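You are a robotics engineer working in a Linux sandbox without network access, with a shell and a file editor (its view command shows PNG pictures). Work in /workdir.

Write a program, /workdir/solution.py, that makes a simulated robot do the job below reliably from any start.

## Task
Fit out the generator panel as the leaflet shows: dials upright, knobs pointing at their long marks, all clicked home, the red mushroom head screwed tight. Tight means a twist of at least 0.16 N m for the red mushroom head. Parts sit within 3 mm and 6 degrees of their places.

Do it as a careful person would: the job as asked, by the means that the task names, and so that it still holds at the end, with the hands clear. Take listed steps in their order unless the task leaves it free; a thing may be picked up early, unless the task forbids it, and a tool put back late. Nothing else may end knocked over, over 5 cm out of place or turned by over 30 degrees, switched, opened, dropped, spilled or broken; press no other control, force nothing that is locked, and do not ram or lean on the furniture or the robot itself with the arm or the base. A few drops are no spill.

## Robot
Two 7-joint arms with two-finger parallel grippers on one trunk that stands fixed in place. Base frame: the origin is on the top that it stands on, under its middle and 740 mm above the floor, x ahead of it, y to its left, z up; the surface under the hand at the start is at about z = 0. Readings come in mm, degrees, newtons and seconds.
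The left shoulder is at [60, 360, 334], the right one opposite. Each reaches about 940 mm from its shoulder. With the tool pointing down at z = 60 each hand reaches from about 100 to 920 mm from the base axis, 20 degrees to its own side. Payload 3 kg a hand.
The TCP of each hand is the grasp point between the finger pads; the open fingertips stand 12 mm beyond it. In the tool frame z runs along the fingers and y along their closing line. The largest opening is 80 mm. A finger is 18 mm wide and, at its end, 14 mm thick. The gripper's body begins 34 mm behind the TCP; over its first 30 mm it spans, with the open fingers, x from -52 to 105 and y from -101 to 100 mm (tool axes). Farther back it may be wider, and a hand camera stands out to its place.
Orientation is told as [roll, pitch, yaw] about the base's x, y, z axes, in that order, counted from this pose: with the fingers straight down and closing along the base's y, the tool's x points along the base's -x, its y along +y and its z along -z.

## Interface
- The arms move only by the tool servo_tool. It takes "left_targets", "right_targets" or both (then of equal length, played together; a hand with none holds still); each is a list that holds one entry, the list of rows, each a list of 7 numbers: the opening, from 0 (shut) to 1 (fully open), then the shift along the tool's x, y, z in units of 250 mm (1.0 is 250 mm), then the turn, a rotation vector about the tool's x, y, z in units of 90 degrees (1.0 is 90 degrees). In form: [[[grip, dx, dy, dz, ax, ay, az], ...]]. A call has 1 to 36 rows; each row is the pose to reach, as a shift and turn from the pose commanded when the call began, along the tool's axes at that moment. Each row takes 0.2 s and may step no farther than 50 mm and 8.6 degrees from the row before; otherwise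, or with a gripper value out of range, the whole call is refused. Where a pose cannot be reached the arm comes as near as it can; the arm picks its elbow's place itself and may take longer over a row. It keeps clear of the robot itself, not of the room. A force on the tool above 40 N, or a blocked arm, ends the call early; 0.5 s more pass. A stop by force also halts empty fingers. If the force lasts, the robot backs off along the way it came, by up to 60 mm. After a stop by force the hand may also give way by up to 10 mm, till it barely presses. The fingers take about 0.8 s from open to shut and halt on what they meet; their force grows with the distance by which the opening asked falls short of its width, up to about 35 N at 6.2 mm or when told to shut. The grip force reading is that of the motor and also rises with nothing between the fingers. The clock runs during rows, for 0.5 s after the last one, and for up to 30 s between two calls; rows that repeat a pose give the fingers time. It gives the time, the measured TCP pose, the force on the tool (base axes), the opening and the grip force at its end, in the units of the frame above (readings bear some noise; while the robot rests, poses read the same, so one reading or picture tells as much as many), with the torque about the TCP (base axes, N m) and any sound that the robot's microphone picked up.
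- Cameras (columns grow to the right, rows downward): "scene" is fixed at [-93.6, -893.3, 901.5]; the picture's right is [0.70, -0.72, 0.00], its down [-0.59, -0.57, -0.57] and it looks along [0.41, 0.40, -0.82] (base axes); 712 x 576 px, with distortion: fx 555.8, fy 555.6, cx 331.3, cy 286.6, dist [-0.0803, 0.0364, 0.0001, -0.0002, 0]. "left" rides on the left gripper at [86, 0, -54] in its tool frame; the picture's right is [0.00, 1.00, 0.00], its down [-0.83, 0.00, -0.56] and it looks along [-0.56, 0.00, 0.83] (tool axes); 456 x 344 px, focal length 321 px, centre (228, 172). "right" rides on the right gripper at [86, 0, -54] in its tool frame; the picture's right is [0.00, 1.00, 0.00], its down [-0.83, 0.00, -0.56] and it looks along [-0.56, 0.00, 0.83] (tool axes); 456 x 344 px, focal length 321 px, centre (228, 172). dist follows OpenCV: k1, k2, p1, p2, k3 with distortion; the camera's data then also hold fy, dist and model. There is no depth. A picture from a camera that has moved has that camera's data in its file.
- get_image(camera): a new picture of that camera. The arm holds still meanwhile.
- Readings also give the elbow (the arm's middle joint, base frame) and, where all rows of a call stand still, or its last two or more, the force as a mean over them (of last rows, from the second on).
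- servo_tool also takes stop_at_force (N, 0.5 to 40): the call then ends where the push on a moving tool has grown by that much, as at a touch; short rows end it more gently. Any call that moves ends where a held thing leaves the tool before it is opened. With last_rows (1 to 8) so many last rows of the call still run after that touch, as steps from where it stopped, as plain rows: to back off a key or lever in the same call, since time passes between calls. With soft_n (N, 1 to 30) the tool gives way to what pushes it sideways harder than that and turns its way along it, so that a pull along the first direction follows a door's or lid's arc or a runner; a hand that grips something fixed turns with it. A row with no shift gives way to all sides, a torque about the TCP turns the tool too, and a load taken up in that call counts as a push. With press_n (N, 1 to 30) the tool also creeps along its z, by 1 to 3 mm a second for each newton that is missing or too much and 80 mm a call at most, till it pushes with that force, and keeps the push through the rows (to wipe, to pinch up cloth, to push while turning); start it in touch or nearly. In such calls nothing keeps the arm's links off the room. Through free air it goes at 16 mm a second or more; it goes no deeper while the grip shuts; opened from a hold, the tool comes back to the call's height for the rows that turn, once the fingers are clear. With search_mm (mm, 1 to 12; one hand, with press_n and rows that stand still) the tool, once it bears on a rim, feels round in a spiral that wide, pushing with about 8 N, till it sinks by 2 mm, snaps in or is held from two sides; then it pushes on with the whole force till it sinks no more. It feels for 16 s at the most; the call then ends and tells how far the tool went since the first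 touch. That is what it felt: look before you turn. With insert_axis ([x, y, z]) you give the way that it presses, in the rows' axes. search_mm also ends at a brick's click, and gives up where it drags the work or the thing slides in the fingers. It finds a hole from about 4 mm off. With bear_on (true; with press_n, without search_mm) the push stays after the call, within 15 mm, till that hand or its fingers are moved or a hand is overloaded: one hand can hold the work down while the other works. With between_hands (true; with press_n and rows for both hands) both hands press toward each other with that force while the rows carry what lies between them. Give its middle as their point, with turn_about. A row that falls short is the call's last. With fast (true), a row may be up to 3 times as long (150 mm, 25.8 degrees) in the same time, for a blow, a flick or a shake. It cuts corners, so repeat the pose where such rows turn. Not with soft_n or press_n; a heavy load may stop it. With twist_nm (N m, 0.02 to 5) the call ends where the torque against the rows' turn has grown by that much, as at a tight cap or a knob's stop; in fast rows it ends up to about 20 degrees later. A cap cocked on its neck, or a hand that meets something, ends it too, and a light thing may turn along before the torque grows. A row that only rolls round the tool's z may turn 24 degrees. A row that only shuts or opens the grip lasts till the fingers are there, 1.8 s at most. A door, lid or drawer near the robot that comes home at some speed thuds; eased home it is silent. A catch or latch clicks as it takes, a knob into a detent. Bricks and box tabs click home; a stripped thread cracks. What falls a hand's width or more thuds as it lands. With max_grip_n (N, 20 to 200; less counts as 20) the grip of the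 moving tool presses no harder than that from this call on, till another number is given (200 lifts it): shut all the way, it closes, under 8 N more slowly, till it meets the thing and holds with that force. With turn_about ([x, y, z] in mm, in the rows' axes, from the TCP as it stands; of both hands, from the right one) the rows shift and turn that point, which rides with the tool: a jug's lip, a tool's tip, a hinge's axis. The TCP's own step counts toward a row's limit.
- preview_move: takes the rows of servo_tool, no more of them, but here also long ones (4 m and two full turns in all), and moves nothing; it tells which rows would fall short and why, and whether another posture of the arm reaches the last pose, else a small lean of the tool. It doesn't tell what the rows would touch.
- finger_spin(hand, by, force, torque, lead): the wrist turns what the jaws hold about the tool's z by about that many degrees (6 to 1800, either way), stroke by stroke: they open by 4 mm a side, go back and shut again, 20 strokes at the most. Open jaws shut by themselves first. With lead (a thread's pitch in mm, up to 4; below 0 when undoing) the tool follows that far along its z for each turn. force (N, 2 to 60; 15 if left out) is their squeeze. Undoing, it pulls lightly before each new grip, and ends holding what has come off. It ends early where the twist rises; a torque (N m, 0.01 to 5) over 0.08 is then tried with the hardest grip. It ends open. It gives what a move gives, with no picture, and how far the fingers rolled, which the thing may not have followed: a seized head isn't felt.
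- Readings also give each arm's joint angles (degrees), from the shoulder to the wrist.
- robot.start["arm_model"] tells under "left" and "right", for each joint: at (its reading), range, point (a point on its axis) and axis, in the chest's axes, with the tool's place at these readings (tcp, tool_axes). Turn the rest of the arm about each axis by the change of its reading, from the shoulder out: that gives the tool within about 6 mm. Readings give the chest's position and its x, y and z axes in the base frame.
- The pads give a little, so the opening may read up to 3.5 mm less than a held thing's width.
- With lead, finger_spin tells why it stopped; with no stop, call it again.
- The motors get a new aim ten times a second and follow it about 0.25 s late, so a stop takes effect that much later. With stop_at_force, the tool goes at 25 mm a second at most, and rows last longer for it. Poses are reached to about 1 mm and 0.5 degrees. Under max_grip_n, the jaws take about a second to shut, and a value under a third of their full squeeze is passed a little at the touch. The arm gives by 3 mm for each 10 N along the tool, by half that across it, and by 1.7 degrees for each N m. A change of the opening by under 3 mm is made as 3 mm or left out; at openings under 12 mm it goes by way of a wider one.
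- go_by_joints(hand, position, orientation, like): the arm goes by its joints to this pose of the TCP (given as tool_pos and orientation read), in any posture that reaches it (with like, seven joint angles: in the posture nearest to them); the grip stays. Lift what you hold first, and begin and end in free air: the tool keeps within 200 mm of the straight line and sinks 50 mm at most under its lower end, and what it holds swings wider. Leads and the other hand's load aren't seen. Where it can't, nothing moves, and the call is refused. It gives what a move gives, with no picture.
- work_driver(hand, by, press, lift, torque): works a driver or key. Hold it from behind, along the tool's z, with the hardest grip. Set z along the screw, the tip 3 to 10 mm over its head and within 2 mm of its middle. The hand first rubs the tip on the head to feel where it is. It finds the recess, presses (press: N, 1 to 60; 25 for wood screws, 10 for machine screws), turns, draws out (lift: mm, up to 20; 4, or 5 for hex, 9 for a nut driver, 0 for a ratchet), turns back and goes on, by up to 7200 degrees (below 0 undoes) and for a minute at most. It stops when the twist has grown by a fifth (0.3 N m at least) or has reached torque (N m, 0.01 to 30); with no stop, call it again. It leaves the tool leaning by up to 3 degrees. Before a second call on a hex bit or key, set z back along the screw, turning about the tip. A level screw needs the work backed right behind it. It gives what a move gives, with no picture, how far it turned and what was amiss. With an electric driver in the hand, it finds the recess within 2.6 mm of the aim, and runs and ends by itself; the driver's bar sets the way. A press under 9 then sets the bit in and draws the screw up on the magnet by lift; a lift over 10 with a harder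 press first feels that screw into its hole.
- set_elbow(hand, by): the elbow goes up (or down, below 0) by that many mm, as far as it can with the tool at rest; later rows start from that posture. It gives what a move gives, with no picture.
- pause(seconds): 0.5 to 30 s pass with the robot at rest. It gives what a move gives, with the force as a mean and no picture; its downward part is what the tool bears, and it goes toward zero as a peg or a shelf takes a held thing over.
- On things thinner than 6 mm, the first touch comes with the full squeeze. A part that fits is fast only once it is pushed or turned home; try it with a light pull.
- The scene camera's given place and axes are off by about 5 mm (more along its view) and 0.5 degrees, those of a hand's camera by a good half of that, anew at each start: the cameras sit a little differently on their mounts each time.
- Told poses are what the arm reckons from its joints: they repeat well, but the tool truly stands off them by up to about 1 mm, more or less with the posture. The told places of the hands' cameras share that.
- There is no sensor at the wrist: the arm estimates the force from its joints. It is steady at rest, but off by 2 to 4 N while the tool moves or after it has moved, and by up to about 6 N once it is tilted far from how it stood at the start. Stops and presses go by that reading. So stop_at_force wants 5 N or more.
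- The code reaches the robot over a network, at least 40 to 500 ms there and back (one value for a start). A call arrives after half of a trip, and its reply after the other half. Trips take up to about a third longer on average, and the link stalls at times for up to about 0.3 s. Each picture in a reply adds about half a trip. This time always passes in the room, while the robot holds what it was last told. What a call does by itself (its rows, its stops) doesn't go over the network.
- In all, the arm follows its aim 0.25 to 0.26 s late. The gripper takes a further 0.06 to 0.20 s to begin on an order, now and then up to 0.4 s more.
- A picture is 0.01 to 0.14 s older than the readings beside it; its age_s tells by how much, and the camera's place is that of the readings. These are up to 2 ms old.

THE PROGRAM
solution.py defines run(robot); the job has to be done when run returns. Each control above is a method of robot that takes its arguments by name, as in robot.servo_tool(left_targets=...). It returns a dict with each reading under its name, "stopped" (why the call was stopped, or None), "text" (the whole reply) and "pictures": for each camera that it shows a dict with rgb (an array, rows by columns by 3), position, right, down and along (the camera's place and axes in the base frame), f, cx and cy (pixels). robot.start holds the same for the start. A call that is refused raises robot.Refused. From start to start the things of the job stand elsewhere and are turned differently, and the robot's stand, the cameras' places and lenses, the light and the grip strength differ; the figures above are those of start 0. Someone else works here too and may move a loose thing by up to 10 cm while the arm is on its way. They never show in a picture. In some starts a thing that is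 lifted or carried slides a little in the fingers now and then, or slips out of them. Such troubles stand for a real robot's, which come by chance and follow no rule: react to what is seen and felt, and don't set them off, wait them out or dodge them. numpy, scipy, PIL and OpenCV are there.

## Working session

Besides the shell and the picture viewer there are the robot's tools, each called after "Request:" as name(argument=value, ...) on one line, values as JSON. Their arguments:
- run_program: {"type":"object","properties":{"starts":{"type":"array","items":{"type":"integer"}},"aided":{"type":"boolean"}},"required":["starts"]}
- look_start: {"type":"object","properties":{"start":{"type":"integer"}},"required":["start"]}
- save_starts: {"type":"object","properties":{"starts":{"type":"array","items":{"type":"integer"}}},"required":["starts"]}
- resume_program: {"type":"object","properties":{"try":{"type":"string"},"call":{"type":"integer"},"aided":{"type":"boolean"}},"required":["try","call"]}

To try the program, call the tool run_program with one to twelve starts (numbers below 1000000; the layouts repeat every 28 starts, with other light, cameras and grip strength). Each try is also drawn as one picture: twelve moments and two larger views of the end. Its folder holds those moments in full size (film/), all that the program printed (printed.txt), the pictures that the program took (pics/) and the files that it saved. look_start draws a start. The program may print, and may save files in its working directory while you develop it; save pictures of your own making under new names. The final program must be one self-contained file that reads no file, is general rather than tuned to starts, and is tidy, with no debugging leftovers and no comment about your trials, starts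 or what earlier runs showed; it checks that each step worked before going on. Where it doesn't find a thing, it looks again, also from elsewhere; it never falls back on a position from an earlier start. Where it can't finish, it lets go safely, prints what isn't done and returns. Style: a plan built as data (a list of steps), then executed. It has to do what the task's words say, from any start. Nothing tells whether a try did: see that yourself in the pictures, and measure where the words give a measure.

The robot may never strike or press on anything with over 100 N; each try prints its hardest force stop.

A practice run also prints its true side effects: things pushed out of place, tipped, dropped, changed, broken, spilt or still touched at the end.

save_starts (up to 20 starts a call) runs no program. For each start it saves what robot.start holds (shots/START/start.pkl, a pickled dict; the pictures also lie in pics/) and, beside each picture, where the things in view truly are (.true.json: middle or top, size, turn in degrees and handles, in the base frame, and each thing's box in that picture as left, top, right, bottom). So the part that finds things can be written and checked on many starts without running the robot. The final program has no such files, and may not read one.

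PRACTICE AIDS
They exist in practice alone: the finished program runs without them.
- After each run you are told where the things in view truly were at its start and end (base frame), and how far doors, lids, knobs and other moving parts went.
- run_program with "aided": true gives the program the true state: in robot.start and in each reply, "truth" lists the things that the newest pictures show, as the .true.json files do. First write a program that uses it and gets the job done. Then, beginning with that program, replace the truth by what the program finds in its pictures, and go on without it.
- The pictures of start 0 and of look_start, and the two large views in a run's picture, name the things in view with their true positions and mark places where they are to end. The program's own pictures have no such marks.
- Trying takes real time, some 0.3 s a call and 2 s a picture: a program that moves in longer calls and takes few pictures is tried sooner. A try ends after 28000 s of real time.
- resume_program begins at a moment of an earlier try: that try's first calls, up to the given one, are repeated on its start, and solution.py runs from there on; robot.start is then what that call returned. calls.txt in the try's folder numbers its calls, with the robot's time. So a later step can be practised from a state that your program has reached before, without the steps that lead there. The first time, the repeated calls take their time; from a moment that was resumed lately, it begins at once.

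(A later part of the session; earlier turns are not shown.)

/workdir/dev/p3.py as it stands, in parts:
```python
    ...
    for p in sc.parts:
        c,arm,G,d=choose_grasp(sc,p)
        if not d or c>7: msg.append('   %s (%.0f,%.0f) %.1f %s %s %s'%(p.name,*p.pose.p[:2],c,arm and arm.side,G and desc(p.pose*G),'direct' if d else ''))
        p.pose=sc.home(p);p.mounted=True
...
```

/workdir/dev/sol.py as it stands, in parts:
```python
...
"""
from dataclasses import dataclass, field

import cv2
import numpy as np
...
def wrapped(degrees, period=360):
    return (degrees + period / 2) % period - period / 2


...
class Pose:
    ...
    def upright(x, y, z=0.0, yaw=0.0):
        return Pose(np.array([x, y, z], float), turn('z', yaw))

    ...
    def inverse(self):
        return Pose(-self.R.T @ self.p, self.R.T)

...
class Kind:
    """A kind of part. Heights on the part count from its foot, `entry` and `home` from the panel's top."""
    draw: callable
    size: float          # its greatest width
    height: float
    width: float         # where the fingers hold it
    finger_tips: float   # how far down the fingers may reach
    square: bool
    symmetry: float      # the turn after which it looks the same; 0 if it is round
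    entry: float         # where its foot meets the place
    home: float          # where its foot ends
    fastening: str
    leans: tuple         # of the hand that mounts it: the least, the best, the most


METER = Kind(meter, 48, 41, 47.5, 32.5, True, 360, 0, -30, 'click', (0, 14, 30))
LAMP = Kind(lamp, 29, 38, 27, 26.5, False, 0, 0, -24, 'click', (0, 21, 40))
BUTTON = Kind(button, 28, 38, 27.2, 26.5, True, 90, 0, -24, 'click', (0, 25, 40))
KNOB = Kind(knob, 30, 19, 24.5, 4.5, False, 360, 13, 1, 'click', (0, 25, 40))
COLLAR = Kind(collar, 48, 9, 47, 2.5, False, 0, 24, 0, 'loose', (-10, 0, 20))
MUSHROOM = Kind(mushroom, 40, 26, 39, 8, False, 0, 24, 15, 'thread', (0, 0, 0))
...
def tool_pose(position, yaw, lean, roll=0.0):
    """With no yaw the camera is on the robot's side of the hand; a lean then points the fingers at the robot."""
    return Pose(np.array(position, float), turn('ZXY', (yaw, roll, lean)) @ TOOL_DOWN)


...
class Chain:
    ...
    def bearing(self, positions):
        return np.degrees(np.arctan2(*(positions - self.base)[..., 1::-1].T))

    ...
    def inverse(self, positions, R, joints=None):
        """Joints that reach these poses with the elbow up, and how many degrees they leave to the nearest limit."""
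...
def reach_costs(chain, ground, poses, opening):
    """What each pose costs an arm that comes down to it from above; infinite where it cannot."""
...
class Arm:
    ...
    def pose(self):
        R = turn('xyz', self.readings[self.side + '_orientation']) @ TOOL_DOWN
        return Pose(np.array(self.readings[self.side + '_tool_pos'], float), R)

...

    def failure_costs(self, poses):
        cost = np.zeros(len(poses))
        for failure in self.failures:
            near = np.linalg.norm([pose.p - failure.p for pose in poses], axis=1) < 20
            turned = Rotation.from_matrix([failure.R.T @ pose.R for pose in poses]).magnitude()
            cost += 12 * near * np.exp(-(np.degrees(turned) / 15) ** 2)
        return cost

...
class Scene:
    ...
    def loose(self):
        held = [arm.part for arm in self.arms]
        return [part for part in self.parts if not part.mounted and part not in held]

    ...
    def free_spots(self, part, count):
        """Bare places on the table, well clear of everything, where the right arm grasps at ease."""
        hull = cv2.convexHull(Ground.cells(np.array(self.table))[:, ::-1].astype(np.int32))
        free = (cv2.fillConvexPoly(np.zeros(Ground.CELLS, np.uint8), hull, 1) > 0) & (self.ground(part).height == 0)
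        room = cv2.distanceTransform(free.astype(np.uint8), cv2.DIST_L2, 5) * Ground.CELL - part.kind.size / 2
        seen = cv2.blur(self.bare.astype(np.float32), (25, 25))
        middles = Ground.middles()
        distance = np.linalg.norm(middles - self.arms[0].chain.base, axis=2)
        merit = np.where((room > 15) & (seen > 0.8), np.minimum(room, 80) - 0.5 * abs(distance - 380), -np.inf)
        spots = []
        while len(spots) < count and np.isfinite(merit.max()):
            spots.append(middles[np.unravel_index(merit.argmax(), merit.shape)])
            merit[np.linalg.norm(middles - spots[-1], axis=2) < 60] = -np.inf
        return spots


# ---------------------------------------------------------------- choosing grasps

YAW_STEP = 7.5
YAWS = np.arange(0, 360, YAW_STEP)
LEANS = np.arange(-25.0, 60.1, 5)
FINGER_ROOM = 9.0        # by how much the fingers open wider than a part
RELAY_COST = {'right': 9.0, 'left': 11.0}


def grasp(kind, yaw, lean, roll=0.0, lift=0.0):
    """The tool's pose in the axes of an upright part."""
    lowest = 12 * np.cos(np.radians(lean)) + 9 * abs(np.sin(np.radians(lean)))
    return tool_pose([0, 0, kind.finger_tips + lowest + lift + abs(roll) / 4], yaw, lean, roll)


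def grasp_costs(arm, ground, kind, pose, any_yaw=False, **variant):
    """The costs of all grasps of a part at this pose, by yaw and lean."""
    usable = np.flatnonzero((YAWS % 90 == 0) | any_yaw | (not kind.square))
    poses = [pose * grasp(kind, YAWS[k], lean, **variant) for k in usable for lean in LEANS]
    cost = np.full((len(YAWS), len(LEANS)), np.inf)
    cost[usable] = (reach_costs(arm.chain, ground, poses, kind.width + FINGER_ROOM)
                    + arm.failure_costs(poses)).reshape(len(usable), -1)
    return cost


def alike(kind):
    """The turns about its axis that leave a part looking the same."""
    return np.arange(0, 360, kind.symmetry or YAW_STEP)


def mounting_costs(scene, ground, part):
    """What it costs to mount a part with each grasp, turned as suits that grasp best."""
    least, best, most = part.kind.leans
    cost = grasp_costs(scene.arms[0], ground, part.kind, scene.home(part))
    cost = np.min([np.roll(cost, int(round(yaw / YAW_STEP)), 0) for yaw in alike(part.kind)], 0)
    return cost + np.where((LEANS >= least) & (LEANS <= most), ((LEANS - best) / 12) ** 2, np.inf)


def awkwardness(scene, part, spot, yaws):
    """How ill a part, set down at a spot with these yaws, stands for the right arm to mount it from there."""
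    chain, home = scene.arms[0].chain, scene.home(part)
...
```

View /workdir/view/a.png

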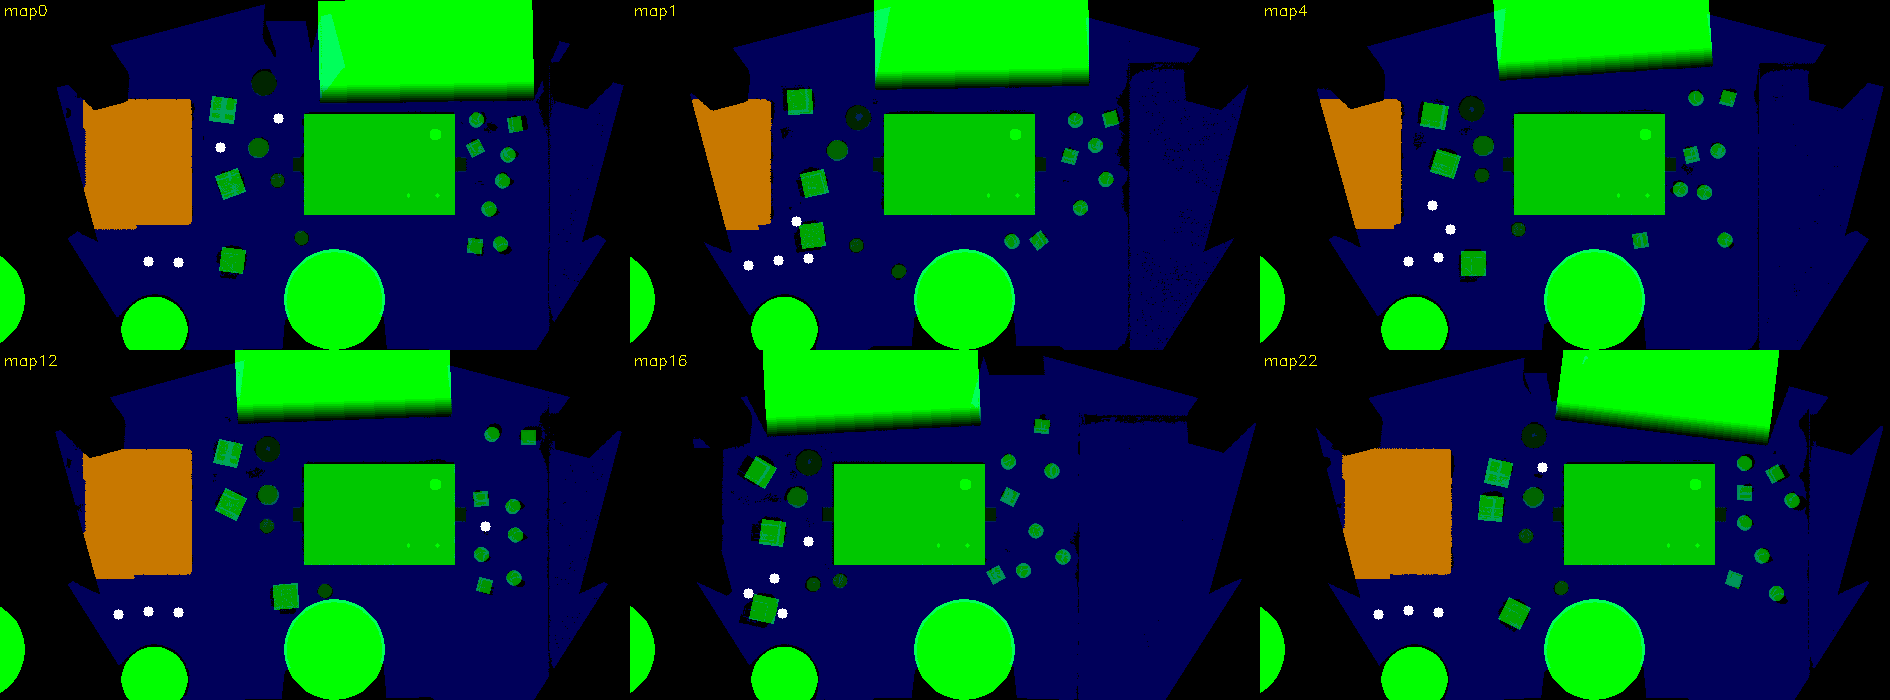

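```bash
cd /workdir; python3 - <<'E'
s=open('src/55_scene.py').read()
i=s.index('# ---------------------------------------------------------------- choosing grasps')
s=s[:i]+'''# ---------------------------------------------------------------- choosing grasps

YAW_STEP = 7.5
YAWS = np.arange(0, 360, YAW_STEP)
LEANS = np.arange(-25.0, 60.1, 5)
RELAY_COST = {'right': 9.0, 'left': 11.0}


@dataclass(frozen=True)
class Manner:
    """How a grasp departs from the plain one. The part comes into line with the fingers as they shut."""
    roll: float = 0.0
    skew: float = 0.0
    lift: float = 0.0

    @property
    def cost(self):
        return abs(self.roll) / 5 + abs(self.skew) / 8 + abs(self.lift) / 3

    def opening(self, kind):
        return kind.width * (1 + np.sin(np.radians(abs(self.skew)))) + 9 + abs(self.roll) / 4

    def suits(self, kind):
        tip = kind.finger_tips[0] + self.lift + kind.width / 2 * np.sin(np.radians(abs(self.roll)))
        return tip <= kind.finger_tips[1] and (kind.square or not self.skew)


PLAIN = Manner()
MANNERS = sorted((Manner(roll, skew, lift) for roll in (0, 8, -8, 14, -14) for skew in (0, 15, -15)
                  for lift in (0, -2, 3)), key=lambda manner: manner.cost)


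@dataclass
class Grasp:
    cost: float
    arm: Arm = None
    tool: Pose = None        # in the part's axes, before the fingers shut
    held: Pose = None        # the part in the tool's axes, once they have
    opening: float = 0.0
    direct: bool = False     # whether the part goes on to the panel in this grasp


def tool_on(kind, yaw, lean, manner=PLAIN):
    """The tool's pose in the axes of an upright part."""
    lowest = 12 * np.cos(np.radians(lean)) + 9 * abs(np.sin(np.radians(lean)))
    return tool_pose([0, 0, kind.finger_tips[0] + lowest + manner.lift], yaw + manner.skew, lean, manner.roll)


@lru_cache(maxsize=None)
def tools_on(kind, manner, any_yaw):
    usable = np.flatnonzero((YAWS % 90 == 0) | any_yaw)
    return usable, [tool_on(kind, YAWS[k], lean, manner) for k in usable for lean in LEANS]


def grasp_costs(arm, ground, kind, pose, manner=PLAIN, any_yaw=False):
    """The costs of all grasps of an upright part at this pose, by yaw and lean."""
    usable, tools = tools_on(kind, manner, any_yaw or not kind.square)
    cost = np.full((len(YAWS), len(LEANS)), np.inf)
    cost[usable] = arm.costs(ground, [pose * tool for tool in tools], manner.opening(kind)).reshape(len(usable), -1)
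    return cost


def alike(kind):
    """The turns about its axis that leave a part looking the same."""
    return np.arange(0, 360, kind.symmetry or YAW_STEP)


def mounting_costs(scene, ground, part):
    """What it costs to mount a part with each grasp, turned as suits that grasp best."""
    least, best, most = part.kind.leans
    cost = grasp_costs(scene.arms[0], ground, part.kind, scene.home(part))
    cost = np.min([np.roll(cost, int(round(yaw / YAW_STEP)), 0) for yaw in alike(part.kind)], 0)
    return cost + np.where((LEANS >= least) & (LEANS <= most), ((LEANS - best) / 12) ** 2, np.inf)


def awkwardness(scene, part, spot, yaws):
    """How ill a part, set down at a spot with these yaws, stands for the right arm to mount it from there."""
    chain, home = scene.arms[0].chain, scene.home(part)
    ideal = home.yaw + chain.bearing(spot) - chain.bearing(home.p)
    return np.minimum((wrapped(yaws - ideal, 90 if part.kind.square else part.kind.symmetry or 1) / 25) ** 2, 8)


def relay_costs(scene, ground, arm, part):
    """What it costs an arm to set a part down in a better place with each grasp."""
    cost = np.full((len(YAWS), len(LEANS)), np.inf)
    for spot in scene.free_spots(part, 3):
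        there = grasp_costs(arm, ground, part.kind, Pose.upright(*spot), any_yaw=True)
        for k, extra in enumerate(awkwardness(scene, part, spot, YAWS)):
            cost = np.minimum(cost, np.roll(there, -k, 0) + extra)
    return cost + RELAY_COST[arm.side] + (LEANS / 35) ** 2


def choose_grasp(scene, part, ignoring=(), direct=True):
    """The cheapest grasp by which a part gets on to the panel, or else to a place from which it can."""
    ground, kind = scene.ground(part, ignoring), part.kind
    best = Grasp(np.inf)

    def cheapest(arm, manner, onward, is_direct):
        if best.cost <= onward.min() + manner.cost or not manner.suits(kind):
            return best
        cost = grasp_costs(arm, ground, kind, part.pose, manner) + onward + manner.cost
        k, j = np.unravel_index(cost.argmin(), cost.shape)
        held = tool_on(kind, YAWS[k], LEANS[j], Manner(lift=manner.lift)).inverse()
        found = Grasp(cost[k, j], arm, tool_on(kind, YAWS[k], LEANS[j], manner), held, manner.opening(kind), is_direct)
        return found if found.cost < best.cost else best

    if direct:
        best = cheapest(scene.arms[0], PLAIN, mounting_costs(scene, ground, part), True)
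    for arm in scene.arms:
        if best.cost > RELAY_COST[arm.side]:
            onward = relay_costs(scene, ground, arm, part)
            for manner in MANNERS:
                best = cheapest(arm, manner, onward, False)
    return best
'''
s=s.replace("        distance = np.linalg.norm(middles - self.arms[0].chain.base, axis=2)\n","        distance = np.linalg.norm(middles - self.arms[0].chain.base, axis=2)\n        room[np.linalg.norm(middles - part.pose.p, axis=2) < 70] = 0\n")
open('src/55_scene.py','w').write(s)
s=open('src/50_arm.py').read()
s=s.replace('''    def failure_costs(self, poses):
        cost = np.zeros(len(poses))
''','''    def costs(self, ground, poses, opening):
        """What each of these tool poses costs, dearer near those where the arm has failed."""
        cost = reach_costs(self.chain, ground, poses, opening)
''')
open('src/50_arm.py','w').write(s)
s=open('src/10_head.py').read()
s=s.replace("from dataclasses import dataclass, field\n","from dataclasses import dataclass, field\nfrom functools import lru_cache, partial\n")
open('src/10_head.py','w').write(s)
s=open('src/20_shapes.py').read()
s=s.replace("    finger_tips: float   # how far down the fingers may reach","    finger_tips: tuple   # the height that they reach down to, and the highest at which they still hold")
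s=s.replace("47.5, 32.5,","47.5, (32.5, 36),").replace("27, 26.5,","27, (26.5, 28.5),").replace("27.2, 26.5,","27.2, (26.5, 28.5),").replace("24.5, 4.5,","24.5, (5.5, 12),").replace("47, 2.5,","47, (2.5, 5.5),").replace("39, 8,","39, (9, 15),")
open('src/20_shapes.py','w').write(s)
s=open('dev/p3.py').read()
s=s.replace('''        c,arm,G,d=choose_grasp(sc,p)
''','''        g=choose_grasp(sc,p)
        if g.arm is None:
            for o in sc.loose():
                if o is not p and np.linalg.norm(o.pose.p-p.pose.p)<110 and choose_grasp(sc,p,[o]).arm: g=choose_grasp(sc,p,[o]);msg.append('[after %s]'%o.name);break
        c,arm,G,d=g.cost,g.arm,g.tool,g.direct
''')
open('dev/p3.py','w').write(s)
E
./build.sh dev/sol.py; cd dev; export OMP_NUM_THREADS=1; (python3 p3.py 0 1 2 4 5 6 9 11 > /tmp/a.txt &  python3 p3.py 12 16 17 18 20 21 22 26 > /tmp/b.txt; wait); cat /tmp/a.txt /tmp/b.txt
```

```text
0 11s    black knob (298,-246) 7.1 right y67 l40 r0 z20 direct    blue knob (183,-294) 18.9 left y-168 l-20 r14 z23 
1 19s    yellow lamp (176,-455) 18.0 right y-61 l45 r8 z41     black button (178,-509) 12.6 right y-53 l35 r8 z41     blue knob (116,-229) 13.8 right y25 l50 r0 z20 
2 13s    black meter (163,-199) 11.3 left y-157 l0 r0 z44     blue knob (159,-266) 18.4 right y12 l50 r-14 z23 
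4 15s    black button (178,-452) inf None None     black knob (200,-208) 11.3 left y176 l5 r0 z18 
5 14s    yellow lamp (201,-490) 18.0 right y-17 l30 r8 z41     black knob (168,-232) 12.8 left y-156 l0 r8 z18 
6 15s    black button (143,-488) 12.3 right y-98 l50 r0 z41     black knob (167,-239) 12.8 left y-147 l-5 r8 z18 
9 14s    black meter (120,-93) 12.1 left y160 l-20 r0 z47     red lamp (165,-502) 7.4 right y-41 l35 r0 z41 direct    black knob (194,-246) 12.3 left y-177 l5 r0 z18     blue knob (205,-135) 7.9 right y-29 l30 r0 z20 direct
11 14s    black meter (117,-239) 12.1 right y53 l55 r0 z47     black knob (320,-241) 11.1 left y-80 l0 r0 z18 
12 18s    black meter (166,-263) 13.4 right y4 l55 r-0 z47     black knob (307,-225) 11.2 left y-102 l0 r0 z18     blue knob (177,-341) inf None None 
16 16s    black button (209,-423) 13.4 left y-168 l-10 r0 z40     black knob (197,-111) 12.9 left y180 l5 r0 z18 
17 17s    black meter (152,-249) 13.3 right y86 l55 r0 z47     yellow lamp (195,-542) 7.5 right y-14 l25 r-0 z41 direct    blue knob (243,-230) 11.1 left y140 l0 r0 z18 
18 13s    black knob (186,-262) 13.9 left y-141 l0 r8 z17 
20 15s    black button (137,-495) 12.8 right y-110 l55 r0 z41     blue knob (105,-195) 14.2 right y26 l50 r0 z20 
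21 17s    black meter (137,-192) 11.5 right y98 l45 r0 z47     black knob (191,-297) 18.2 left y-168 l-15 r14 z22     blue knob (284,-264) 12.1 left y106 l15 r0 z19 
22 15s    black meter (132,-200) 11.2 right y62 l40 r0 z47     black knob (287,-223) 10.5 right y40 l40 r0 z20 direct    blue knob (183,-294) 21.5 left y-166 l-20 r8 z20 
26 14s    yellow lamp (168,-446) 19.7 right y-58 l55 r14 z39     black knob (193,-256) 13.9 left y-179 l5 r8 z18 
```

```bash
cd /workdir; cat build.sh; wc -l src/*; cat src/10_head.py src/20_shapes.py
```

```text
#!/bin/bash
cd /workdir; cat src/*.py > ${1:-solution.py}
   67 src/10_head.py
  156 src/20_shapes.py
  154 src/30_vision.py
  234 src/35_find.py
  168 src/40_reach.py
  113 src/50_arm.py
  211 src/55_scene.py
 1103 total
"""Fits out the generator panel as its leaflet shows.

Lengths are in mm and angles in degrees, in the robot's base frame unless said otherwise.
"""
from dataclasses import dataclass, field
from functools import lru_cache, partial

import cv2
import numpy as np
from scipy.optimize import least_squares
from scipy.spatial.transform import Rotation

UP = np.array([0.0, 0.0, 1.0])


# ---------------------------------------------------------------- poses

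def turn(axis, degrees):
    return Rotation.from_euler(axis, degrees, degrees=True).as_matrix()


def angle_of(rotation):
    return np.degrees(Rotation.from_matrix(rotation).magnitude())


def wrapped(degrees, period=360):
    return (degrees + period / 2) % period - period / 2


@dataclass(frozen=True)
class Pose:
    p: np.ndarray
    R: np.ndarray

    @staticmethod
    def upright(x, y, z=0.0, yaw=0.0):
        return Pose(np.array([x, y, z], float), turn('z', yaw))

    def __mul__(self, other):
        return Pose(self.p + self.R @ other.p, self.R @ other.R)

    def __call__(self, points):
        return self.p + np.asarray(points) @ self.R.T

    def inverse(self):
        return Pose(-self.R.T @ self.p, self.R.T)

    def shifted(self, shift):
        return Pose(self.p + shift, self.R)

    def at_height(self, z):
        return Pose(np.array([self.p[0], self.p[1], z]), self.R)

    def nudged(self, change, about=None):
        """The pose after a shift, change[:3], and a turn about a point, change[3:]."""
        about = self.p if about is None else about
        rotation = Rotation.from_rotvec(change[3:], degrees=True).as_matrix()
        return Pose(about + change[:3] + rotation @ (self.p - about), rotation @ self.R)

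    @property
    def yaw(self):
        return np.degrees(np.arctan2(self.R[1, 0], self.R[0, 0]))

    @property
    def tilt(self):
        return np.degrees(np.arccos(np.clip(self.R[2, 2], -1, 1)))


# ---------------------------------------------------------------- what the things look like

# Colours, with the brightness of the panel's top as 1, and between which factors the light may scale them.
COLOURS = {
    'table': ((0.85, 0.85, 0.85), 0.65, 1.25), 'panel': ((0.92, 1.0, 0.965), 0.6, 1.15),
    'label': ((0.33, 0.33, 0.33), 0.5, 4.0), 'hole': ((0.1, 0.11, 0.1), 0.2, 6.0),
    'body': ((0.25, 0.25, 0.25), 0.3, 1.7), 'chrome': ((0.7, 0.7, 0.7), 0.4, 2.2),
    'dial': ((1.3, 1.3, 1.3), 0.88, 1.2), 'strip': ((0.4, 0.4, 0.4), 0.6, 1.6),
    'pointer': ((1.2, 1.2, 1.2), 0.6, 1.2), 'paper': ((1.2, 1.2, 1.2), 0.8, 1.2),
    'black': ((0.33, 0.33, 0.34), 0.5, 1.65), 'grey': ((0.7, 0.72, 0.75), 0.6, 1.2),
    'white': ((1.25, 1.25, 1.25), 0.82, 1.2), 'yellow': ((1.2, 1.0, 0.3), 0.45, 1.3),
    'green': ((0.35, 0.85, 0.48), 0.45, 1.4), 'blue': ((0.31, 0.5, 1.02), 0.5, 1.3),
    'red': ((1.03, 0.31, 0.3), 0.45, 1.3), 'navy': ((0.35, 0.49, 0.82), 0.5, 1.3),
}
CODE = {name: code for code, name in enumerate(COLOURS)}
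PALETTE = np.array([colour for colour, _, _ in COLOURS.values()], np.float32)
UNKNOWN = 255


# A shape is a list of convex pieces from the foot up: (colour, lower outline, upper outline).
# Once a part is mounted, its x axis points to the panel's far edge.

def circle(width, z, x=0.0, y=0.0):
    a = np.linspace(0, 2 * np.pi, 32, endpoint=False)
    return np.c_[x + width / 2 * np.cos(a), y + width / 2 * np.sin(a), np.full(len(a), z)]


def oblong(length, width, z, x=0.0, y=0.0):
    return np.array([x, y, z]) + np.array([[1, 1, 0], [-1, 1, 0], [-1, -1, 0], [1, -1, 0]]) * [length / 2, width / 2, 0]


def square(width, z):
    return oblong(width, width, z)


def stack(outline, colour, *levels):
    """The pieces between successive (width, height) levels."""
    return [(colour, outline(*low), outline(*high)) for low, high in zip(levels, levels[1:])]


def decal(colour, outline):
    return [(colour, outline, outline)]


def meter(colour):
    return (stack(square, 'body', (43.6, 0), (43.6, 30)) + stack(square, colour, (47.6, 30), (47.6, 40.5))
            + decal('dial', square(39.8, 41)) + decal('strip', oblong(9.5, 39.8, 41, x=-15.15)))


def lamp(colour):
    return (stack(circle, 'body', (18, 0), (21.2, 2), (21.2, 24)) + stack(circle, 'chrome', (28.4, 24), (28.4, 28.1))
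            + stack(circle, colour, (27, 28.1), (27, 35.1), (22, 36.3), (10, 37.6)))


def button(colour):
    return (stack(square, 'body', (20.8, 0), (20.8, 24)) + stack(square, 'grey', (27.3, 24), (27.3, 34.5))
            + stack(square, colour, (22, 34.5), (22, 37.2)))


def knob(colour):
    return (stack(circle, colour, (29.8, 0), (29.8, 2.9)) + stack(circle, colour, (25.7, 2.9), (24.1, 18.8))
            + decal('pointer', oblong(11.2, 2.55, 18.8, x=7.3)))


def collar(colour):
    return stack(circle, colour, (48.2, 0), (48.2, 9)) + decal('grey', circle(22.8, 9))


def mushroom(colour):
    return (stack(circle, 'body', (21.4, 0), (21.4, 12))
            + stack(circle, colour, (39.2, 12), (39.2, 21.5), (34, 23.4), (22, 25)))


@dataclass(frozen=True)
class Kind:
    """A kind of part. Heights on the part count from its foot, `entry` and `home` from the panel's top."""
    draw: callable
    size: float          # its greatest width
    height: float
    width: float         # where the fingers hold it
    finger_tips: tuple   # the height that they reach down to, and the highest at which they still hold
    square: bool
    symmetry: float      # the turn after which it looks the same; 0 if it is round
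    entry: float         # where its foot meets the place
    home: float          # where its foot ends
    fastening: str
    leans: tuple         # of the hand that mounts it: the least, the best, the most


METER = Kind(meter, 48, 41, 47.5, (32.5, 36), True, 360, 0, -30, 'click', (0, 14, 30))
LAMP = Kind(lamp, 29, 38, 27, (26.5, 28.5), False, 0, 0, -24, 'click', (0, 21, 40))
BUTTON = Kind(button, 28, 38, 27.2, (26.5, 28.5), True, 90, 0, -24, 'click', (0, 25, 40))
KNOB = Kind(knob, 30, 19, 24.5, (5.5, 12), False, 360, 13, 1, 'click', (0, 25, 40))
COLLAR = Kind(collar, 48, 9, 47, (2.5, 5.5), False, 0, 24, 0, 'loose', (-10, 0, 20))
MUSHROOM = Kind(mushroom, 40, 26, 39, (9, 15), False, 0, 24, 15, 'thread', (0, 0, 0))


@dataclass(eq=False)
class Part:
    name: str
    kind: Kind
    colour: str
    place: tuple         # on the panel's top, from its middle: toward the far edge, toward the left
    pose: Pose = None    # where it is believed to be
    mounted: bool = False
    shape: list = field(init=False)

    def __post_init__(self):
        self.shape = self.kind.draw(self.colour)


def leaflet_steps():
    """The job, in the order of the leaflet's steps."""
    return [
        Part('black meter', METER, 'black', (60, 108)),
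        Part('grey meter', METER, 'grey', (60, 34)),
        Part('white meter', METER, 'white', (60, -40)),
        Part('yellow collar', COLLAR, 'yellow', STUD_PLACE),
        Part('red mushroom head', MUSHROOM, 'red', STUD_PLACE),
        Part('white lamp', LAMP, 'white', (-5, 116)),
        Part('yellow lamp', LAMP, 'yellow', (-5, 58)),
        Part('green lamp', LAMP, 'green', (-5, 0)),
        Part('blue lamp', LAMP, 'blue', (-5, -58)),
        Part('red lamp', LAMP, 'red', (-5, -116)),
        Part('green button', BUTTON, 'green', (-62, 116)),
        Part('red button', BUTTON, 'red', (-62, 58)),
        Part('black button', BUTTON, 'black', (-62, 0)),
        Part('black knob', KNOB, 'black', (-62, -58)),
        Part('blue knob', KNOB, 'navy', (-62, -116)),
    ]


# The panel, from the middle of its top.
PANEL_HEIGHT = 50.0
STUD_PLACE = (60, -112)
PANEL_BOX = [('body', oblong(200, 300, -PANEL_HEIGHT), oblong(200, 300, 0))] + decal('panel', oblong(200, 300, 0))
PANEL_PRINT = sum(
    [decal('hole', oblong(45, 45, 0, 60, y)) + decal('label', oblong(9.5, 48, 0.5, 29.3, y)) for y in (108, 34, -40)]
    + [decal('hole', circle(22.3, 0, -5, y)) + decal('label', oblong(9.5, 48, 0.5, -26.3, y))
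       + decal('label', oblong(9.5, 48, 0.5, -84.4, y)) for y in (116, 58, 0, -58, -116)]
    + [decal('hole', oblong(22.3, 22.3, 0, -62, y)) for y in (116, 58, 0)], [])
PANEL_LUGS = [('chrome', oblong(26, 24, -PANEL_HEIGHT, 0, y), oblong(26, 24, 8 - PANEL_HEIGHT, 0, y)) for y in (-161, 161)]
SHAFT = stack(circle, 'chrome', (6, 0), (6, 13))
STUD = stack(circle, 'body', (21.6, 0), (21.6, 13.3), (17, 15.3)) + stack(circle, 'chrome', (8.2, 15.3), (8.2, 23))

# The leaflet's sheet, from the middle of its lower edge: x runs up its slope.
LEAFLET_SLOPE = 60.0
LEAFLET_SHEET = decal('paper', oblong(305, 420, 0, 152.5))
LEAFLET_PRINT = decal('table', oblong(325, 440, 0, 152.5)) + LEAFLET_SHEET + sum(
    (decal(colour, oblong(length, width, 0, x, y)) for colour, x, y, length, width in (
        ('table', 290, 70, 18, 265), ('strip', 230, 135, 60, 100), ('table', 220, 0, 50, 70),
        ('table', 210, -108, 45, 80), ('table', 122, 160, 45, 80), ('table', 130, 0, 50, 80),
        ('table', 130, -133, 50, 80), ('table', 45, 155, 62, 95), ('strip', 52, 0, 62, 100),
        ('strip', 48, -133, 68, 105))), [])
```

```bash
cd /workdir; cat src/30_vision.py
```

```text
# ---------------------------------------------------------------- pictures

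def unlikeness(image, colour, dim, bright):
    """How far each pixel is from a colour in any light from dim to bright, up to a limit."""
    light = np.clip((image * colour).sum(-1) / (colour * colour).sum(-1), dim, bright)
    rest = image - light[..., None] * colour
    if colour.ndim == 1 and np.ptp(colour) > 0.2:
        hue = colour - colour.mean()
        rest = image - np.clip(image @ hue / (hue @ hue), dim, bright)[..., None] * colour
        rest = 1.4 * (rest - np.clip(rest.mean(-1, keepdims=True), -0.2, 0.4))
    return np.minimum(np.linalg.norm(rest, axis=2), 0.25)


class View:
    """A picture and its camera. `mount` is the shift and turn by which the camera sits off its given place."""

    def __init__(self, picture, mount=np.zeros(6), white=160.0):
        self.picture = picture
        self.image = picture['rgb'].astype(np.float32) / np.float32(white)
        self.size = self.image.shape[1::-1]
        self.unlikeness = {}
        self.remount(mount)

    def remount(self, mount):
        given = Rotation.from_matrix([self.picture[k] for k in ('right', 'down', 'along')]).as_matrix()
        self.origin = self.picture['position'] + mount[:3] @ given
        self.axes = Rotation.from_rotvec(mount[3:], degrees=True).as_matrix() @ given

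    def project(self, points):
        local = (points - self.origin) @ self.axes.T
        flat = local[..., :2] / np.maximum(local[..., 2:], 1.0)
        k1, k2 = self.picture.get('dist', (0, 0))[:2]
        r2 = np.minimum((flat ** 2).sum(-1, keepdims=True), 2.0)
        return flat * (1 + k1 * r2 + k2 * r2 ** 2) * self.picture['f'] + self.centre

    def cast(self, pixels, z):
        """Where the rays through these pixels meet the level z."""
        flat = (np.asarray(pixels) - self.centre) / self.picture['f']
        rays = flat @ self.axes[:2] + self.axes[2]
        return self.origin + rays * (z - self.origin[2]) / rays[..., 2:]

    @property
    def centre(self):
        return np.array([self.picture['cx'], self.picture['cy']]) - 0.5

    def inside(self, pixels, margin=0):
        return ((pixels >= margin) & (pixels <= np.subtract(self.size, 1 + margin))).all(-1)

    def unlike(self, code):
        if code not in self.unlikeness:
            self.unlikeness[code] = unlikeness(self.image, PALETTE[code], *list(COLOURS.values())[code][1:])
        return self.unlikeness[code]

    def sample(self, pixels):
        """Colours at a two-dimensional array of pixel places."""
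        pixels = pixels.astype(np.float32)
        return cv2.remap(self.image, pixels[..., 0], pixels[..., 1], cv2.INTER_CUBIC, borderMode=cv2.BORDER_REPLICATE)


def faces(view, shape, pose):
    """The outlines that a shape shows, the farthest first: (colour code, corners in the shape's axes)."""
    eye = pose.inverse()(view.origin)[2]
    shown = []
    below = [piece for piece in shape if piece[1][0, 2] <= eye]
    above = [piece for piece in shape if piece[1][0, 2] > eye and piece[1] is not piece[2]]
    for colour, low, high in above[::-1] + below:
        corners = np.vstack([low, high])
        hull = cv2.convexHull(view.project(pose(corners)).astype(np.float32), returnPoints=False)
        shown.append((CODE[colour], corners[hull[:, 0]]))
    return shown


def paint(canvas, view, shape, pose, code=None, scale=1, corner=(0, 0)):
    """Draws a shape's colour codes, or one code all over it, on a canvas that begins at the pixel `corner`."""
    for own, corners in faces(view, shape, pose):
        pixels = (view.project(pose(corners)) - corner + 0.5) * scale - 0.5
        cv2.fillConvexPoly(canvas, np.round(pixels * 16).astype(np.int32), own if code is None else code, shift=4)
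    return canvas


def cover(view, things, margin=0):
    """The pixels that these (shape, pose) pairs take up."""
    canvas = np.zeros(view.size[::-1], np.uint8)
    for shape, pose in things:
        paint(canvas, view, shape, pose, 1)
    return cv2.dilate(canvas, np.ones((2 * margin + 1,) * 2, np.uint8)) > 0


def find_edges(view, shape, pose, reach, hidden=None):
    """Looks for a shape's edges within `reach` pixels of where the pose puts them.

    Gives the points of the shape that were found, their pixels, the edges' normals and how many were looked for.
    """
    fine = 4
    canvas = paint(np.zeros(np.multiply(view.size[::-1], fine), np.uint8), view, shape, pose, scale=fine)
    points, normals, codes = [], [], []
    for code, corners in faces(view, shape, pose):
        pixels = view.project(pose(corners))
        steps = np.roll(pixels, -1, 0) - pixels
        lengths = np.linalg.norm(steps, axis=1) + 1e-9
        along = np.r_[0, np.cumsum(lengths)]
        places = np.arange(1.0, along[-1], 2.0)
        side = np.searchsorted(along, places) - 1
        share = ((places - along[side]) / lengths[side])[:, None]
        points.append(corners[side] * (1 - share) + np.roll(corners, -1, 0)[side] * share)
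        normals.append((steps / lengths[:, None])[side, ::-1] * [1, -1])
        codes.append(np.full(len(side), code))
    points, normals, codes = np.vstack(points), np.vstack(normals), np.concatenate(codes)
    pixels = view.project(pose(points))
    keep = view.inside(pixels, reach + 2)
    if hidden is not None:
        keep[keep] = ~hidden[tuple(np.round(pixels[keep]).astype(int).T[::-1])]
    points, normals, codes, pixels = points[keep], normals[keep], codes[keep], pixels[keep]
    inner, outer = (canvas[tuple(np.round((pixels + way * normals + 0.5) * fine - 0.5).astype(int).T[::-1])]
                    for way in (-0.6, 0.6))
    keep = (inner == codes) & (outer != codes)
    points, normals, pixels, inner, outer = points[keep], normals[keep], pixels[keep], inner[keep], outer[keep]
    if not len(points):
        return points, pixels, normals, 0
    offsets = np.arange(-reach - 0.75, reach + 0.76, 0.25)
    profiles = view.sample(pixels[:, None] + normals[:, None] * offsets[:, None])
    slopes = profiles[:, 4:] - profiles[:, :-4]
    beyond = np.where(outer[:, None] == CODE['table'], profiles[:, -1], PALETTE[outer])
    contrast = beyond - PALETTE[inner]
    contrast -= 0.6 * contrast.mean(1, keepdims=True)
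    strength = np.einsum('nsc,nc->ns', slopes, contrast / (np.linalg.norm(contrast, axis=1, keepdims=True) + 1e-6))
    rows, best = np.arange(len(points)), strength[:, 1:-1].argmax(1) + 1
    before, peak, after = (strength[rows, best + k] for k in (-1, 0, 1))
    found = (peak > 0.04) & (peak >= before) & (peak >= after)
    offset = offsets[best + 2] + 0.125 * (before - after) / np.minimum(before - 2 * peak + after, -1e-6)
    return points[found], (pixels + normals * offset[:, None])[found], normals[found], len(points)


def edge_errors(view, pose, edges):
    points, pixels, normals, _ = edges
    return ((view.project(pose(points)) - pixels) * normals).sum(1)


def fit(view, shape, posed, spread, hidden=None, reaches=(3, 2, 1.5, 1.5), guess=None, finder=find_edges):
    """Fits a shape to a picture. `posed` makes a pose from numbers that lie about `spread` round zero.

    Gives the numbers and the share of the shape's edges that the picture bears out.
    """
    spread = np.asarray(spread, float)
    numbers = np.zeros(len(spread)) if guess is None else guess
    for reach in reaches:
        edges = finder(view, shape, posed(numbers), reach, hidden)
        if len(edges[0]) < 12:
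            return numbers, 0.0
        numbers = least_squares(lambda x: np.r_[edge_errors(view, posed(x), edges), x / spread], numbers,
                                loss='soft_l1', f_scale=0.4, x_scale=spread, max_nfev=12).x
    return numbers, (abs(edge_errors(view, posed(numbers), edges)) < 0.9).sum() / edges[3]
```

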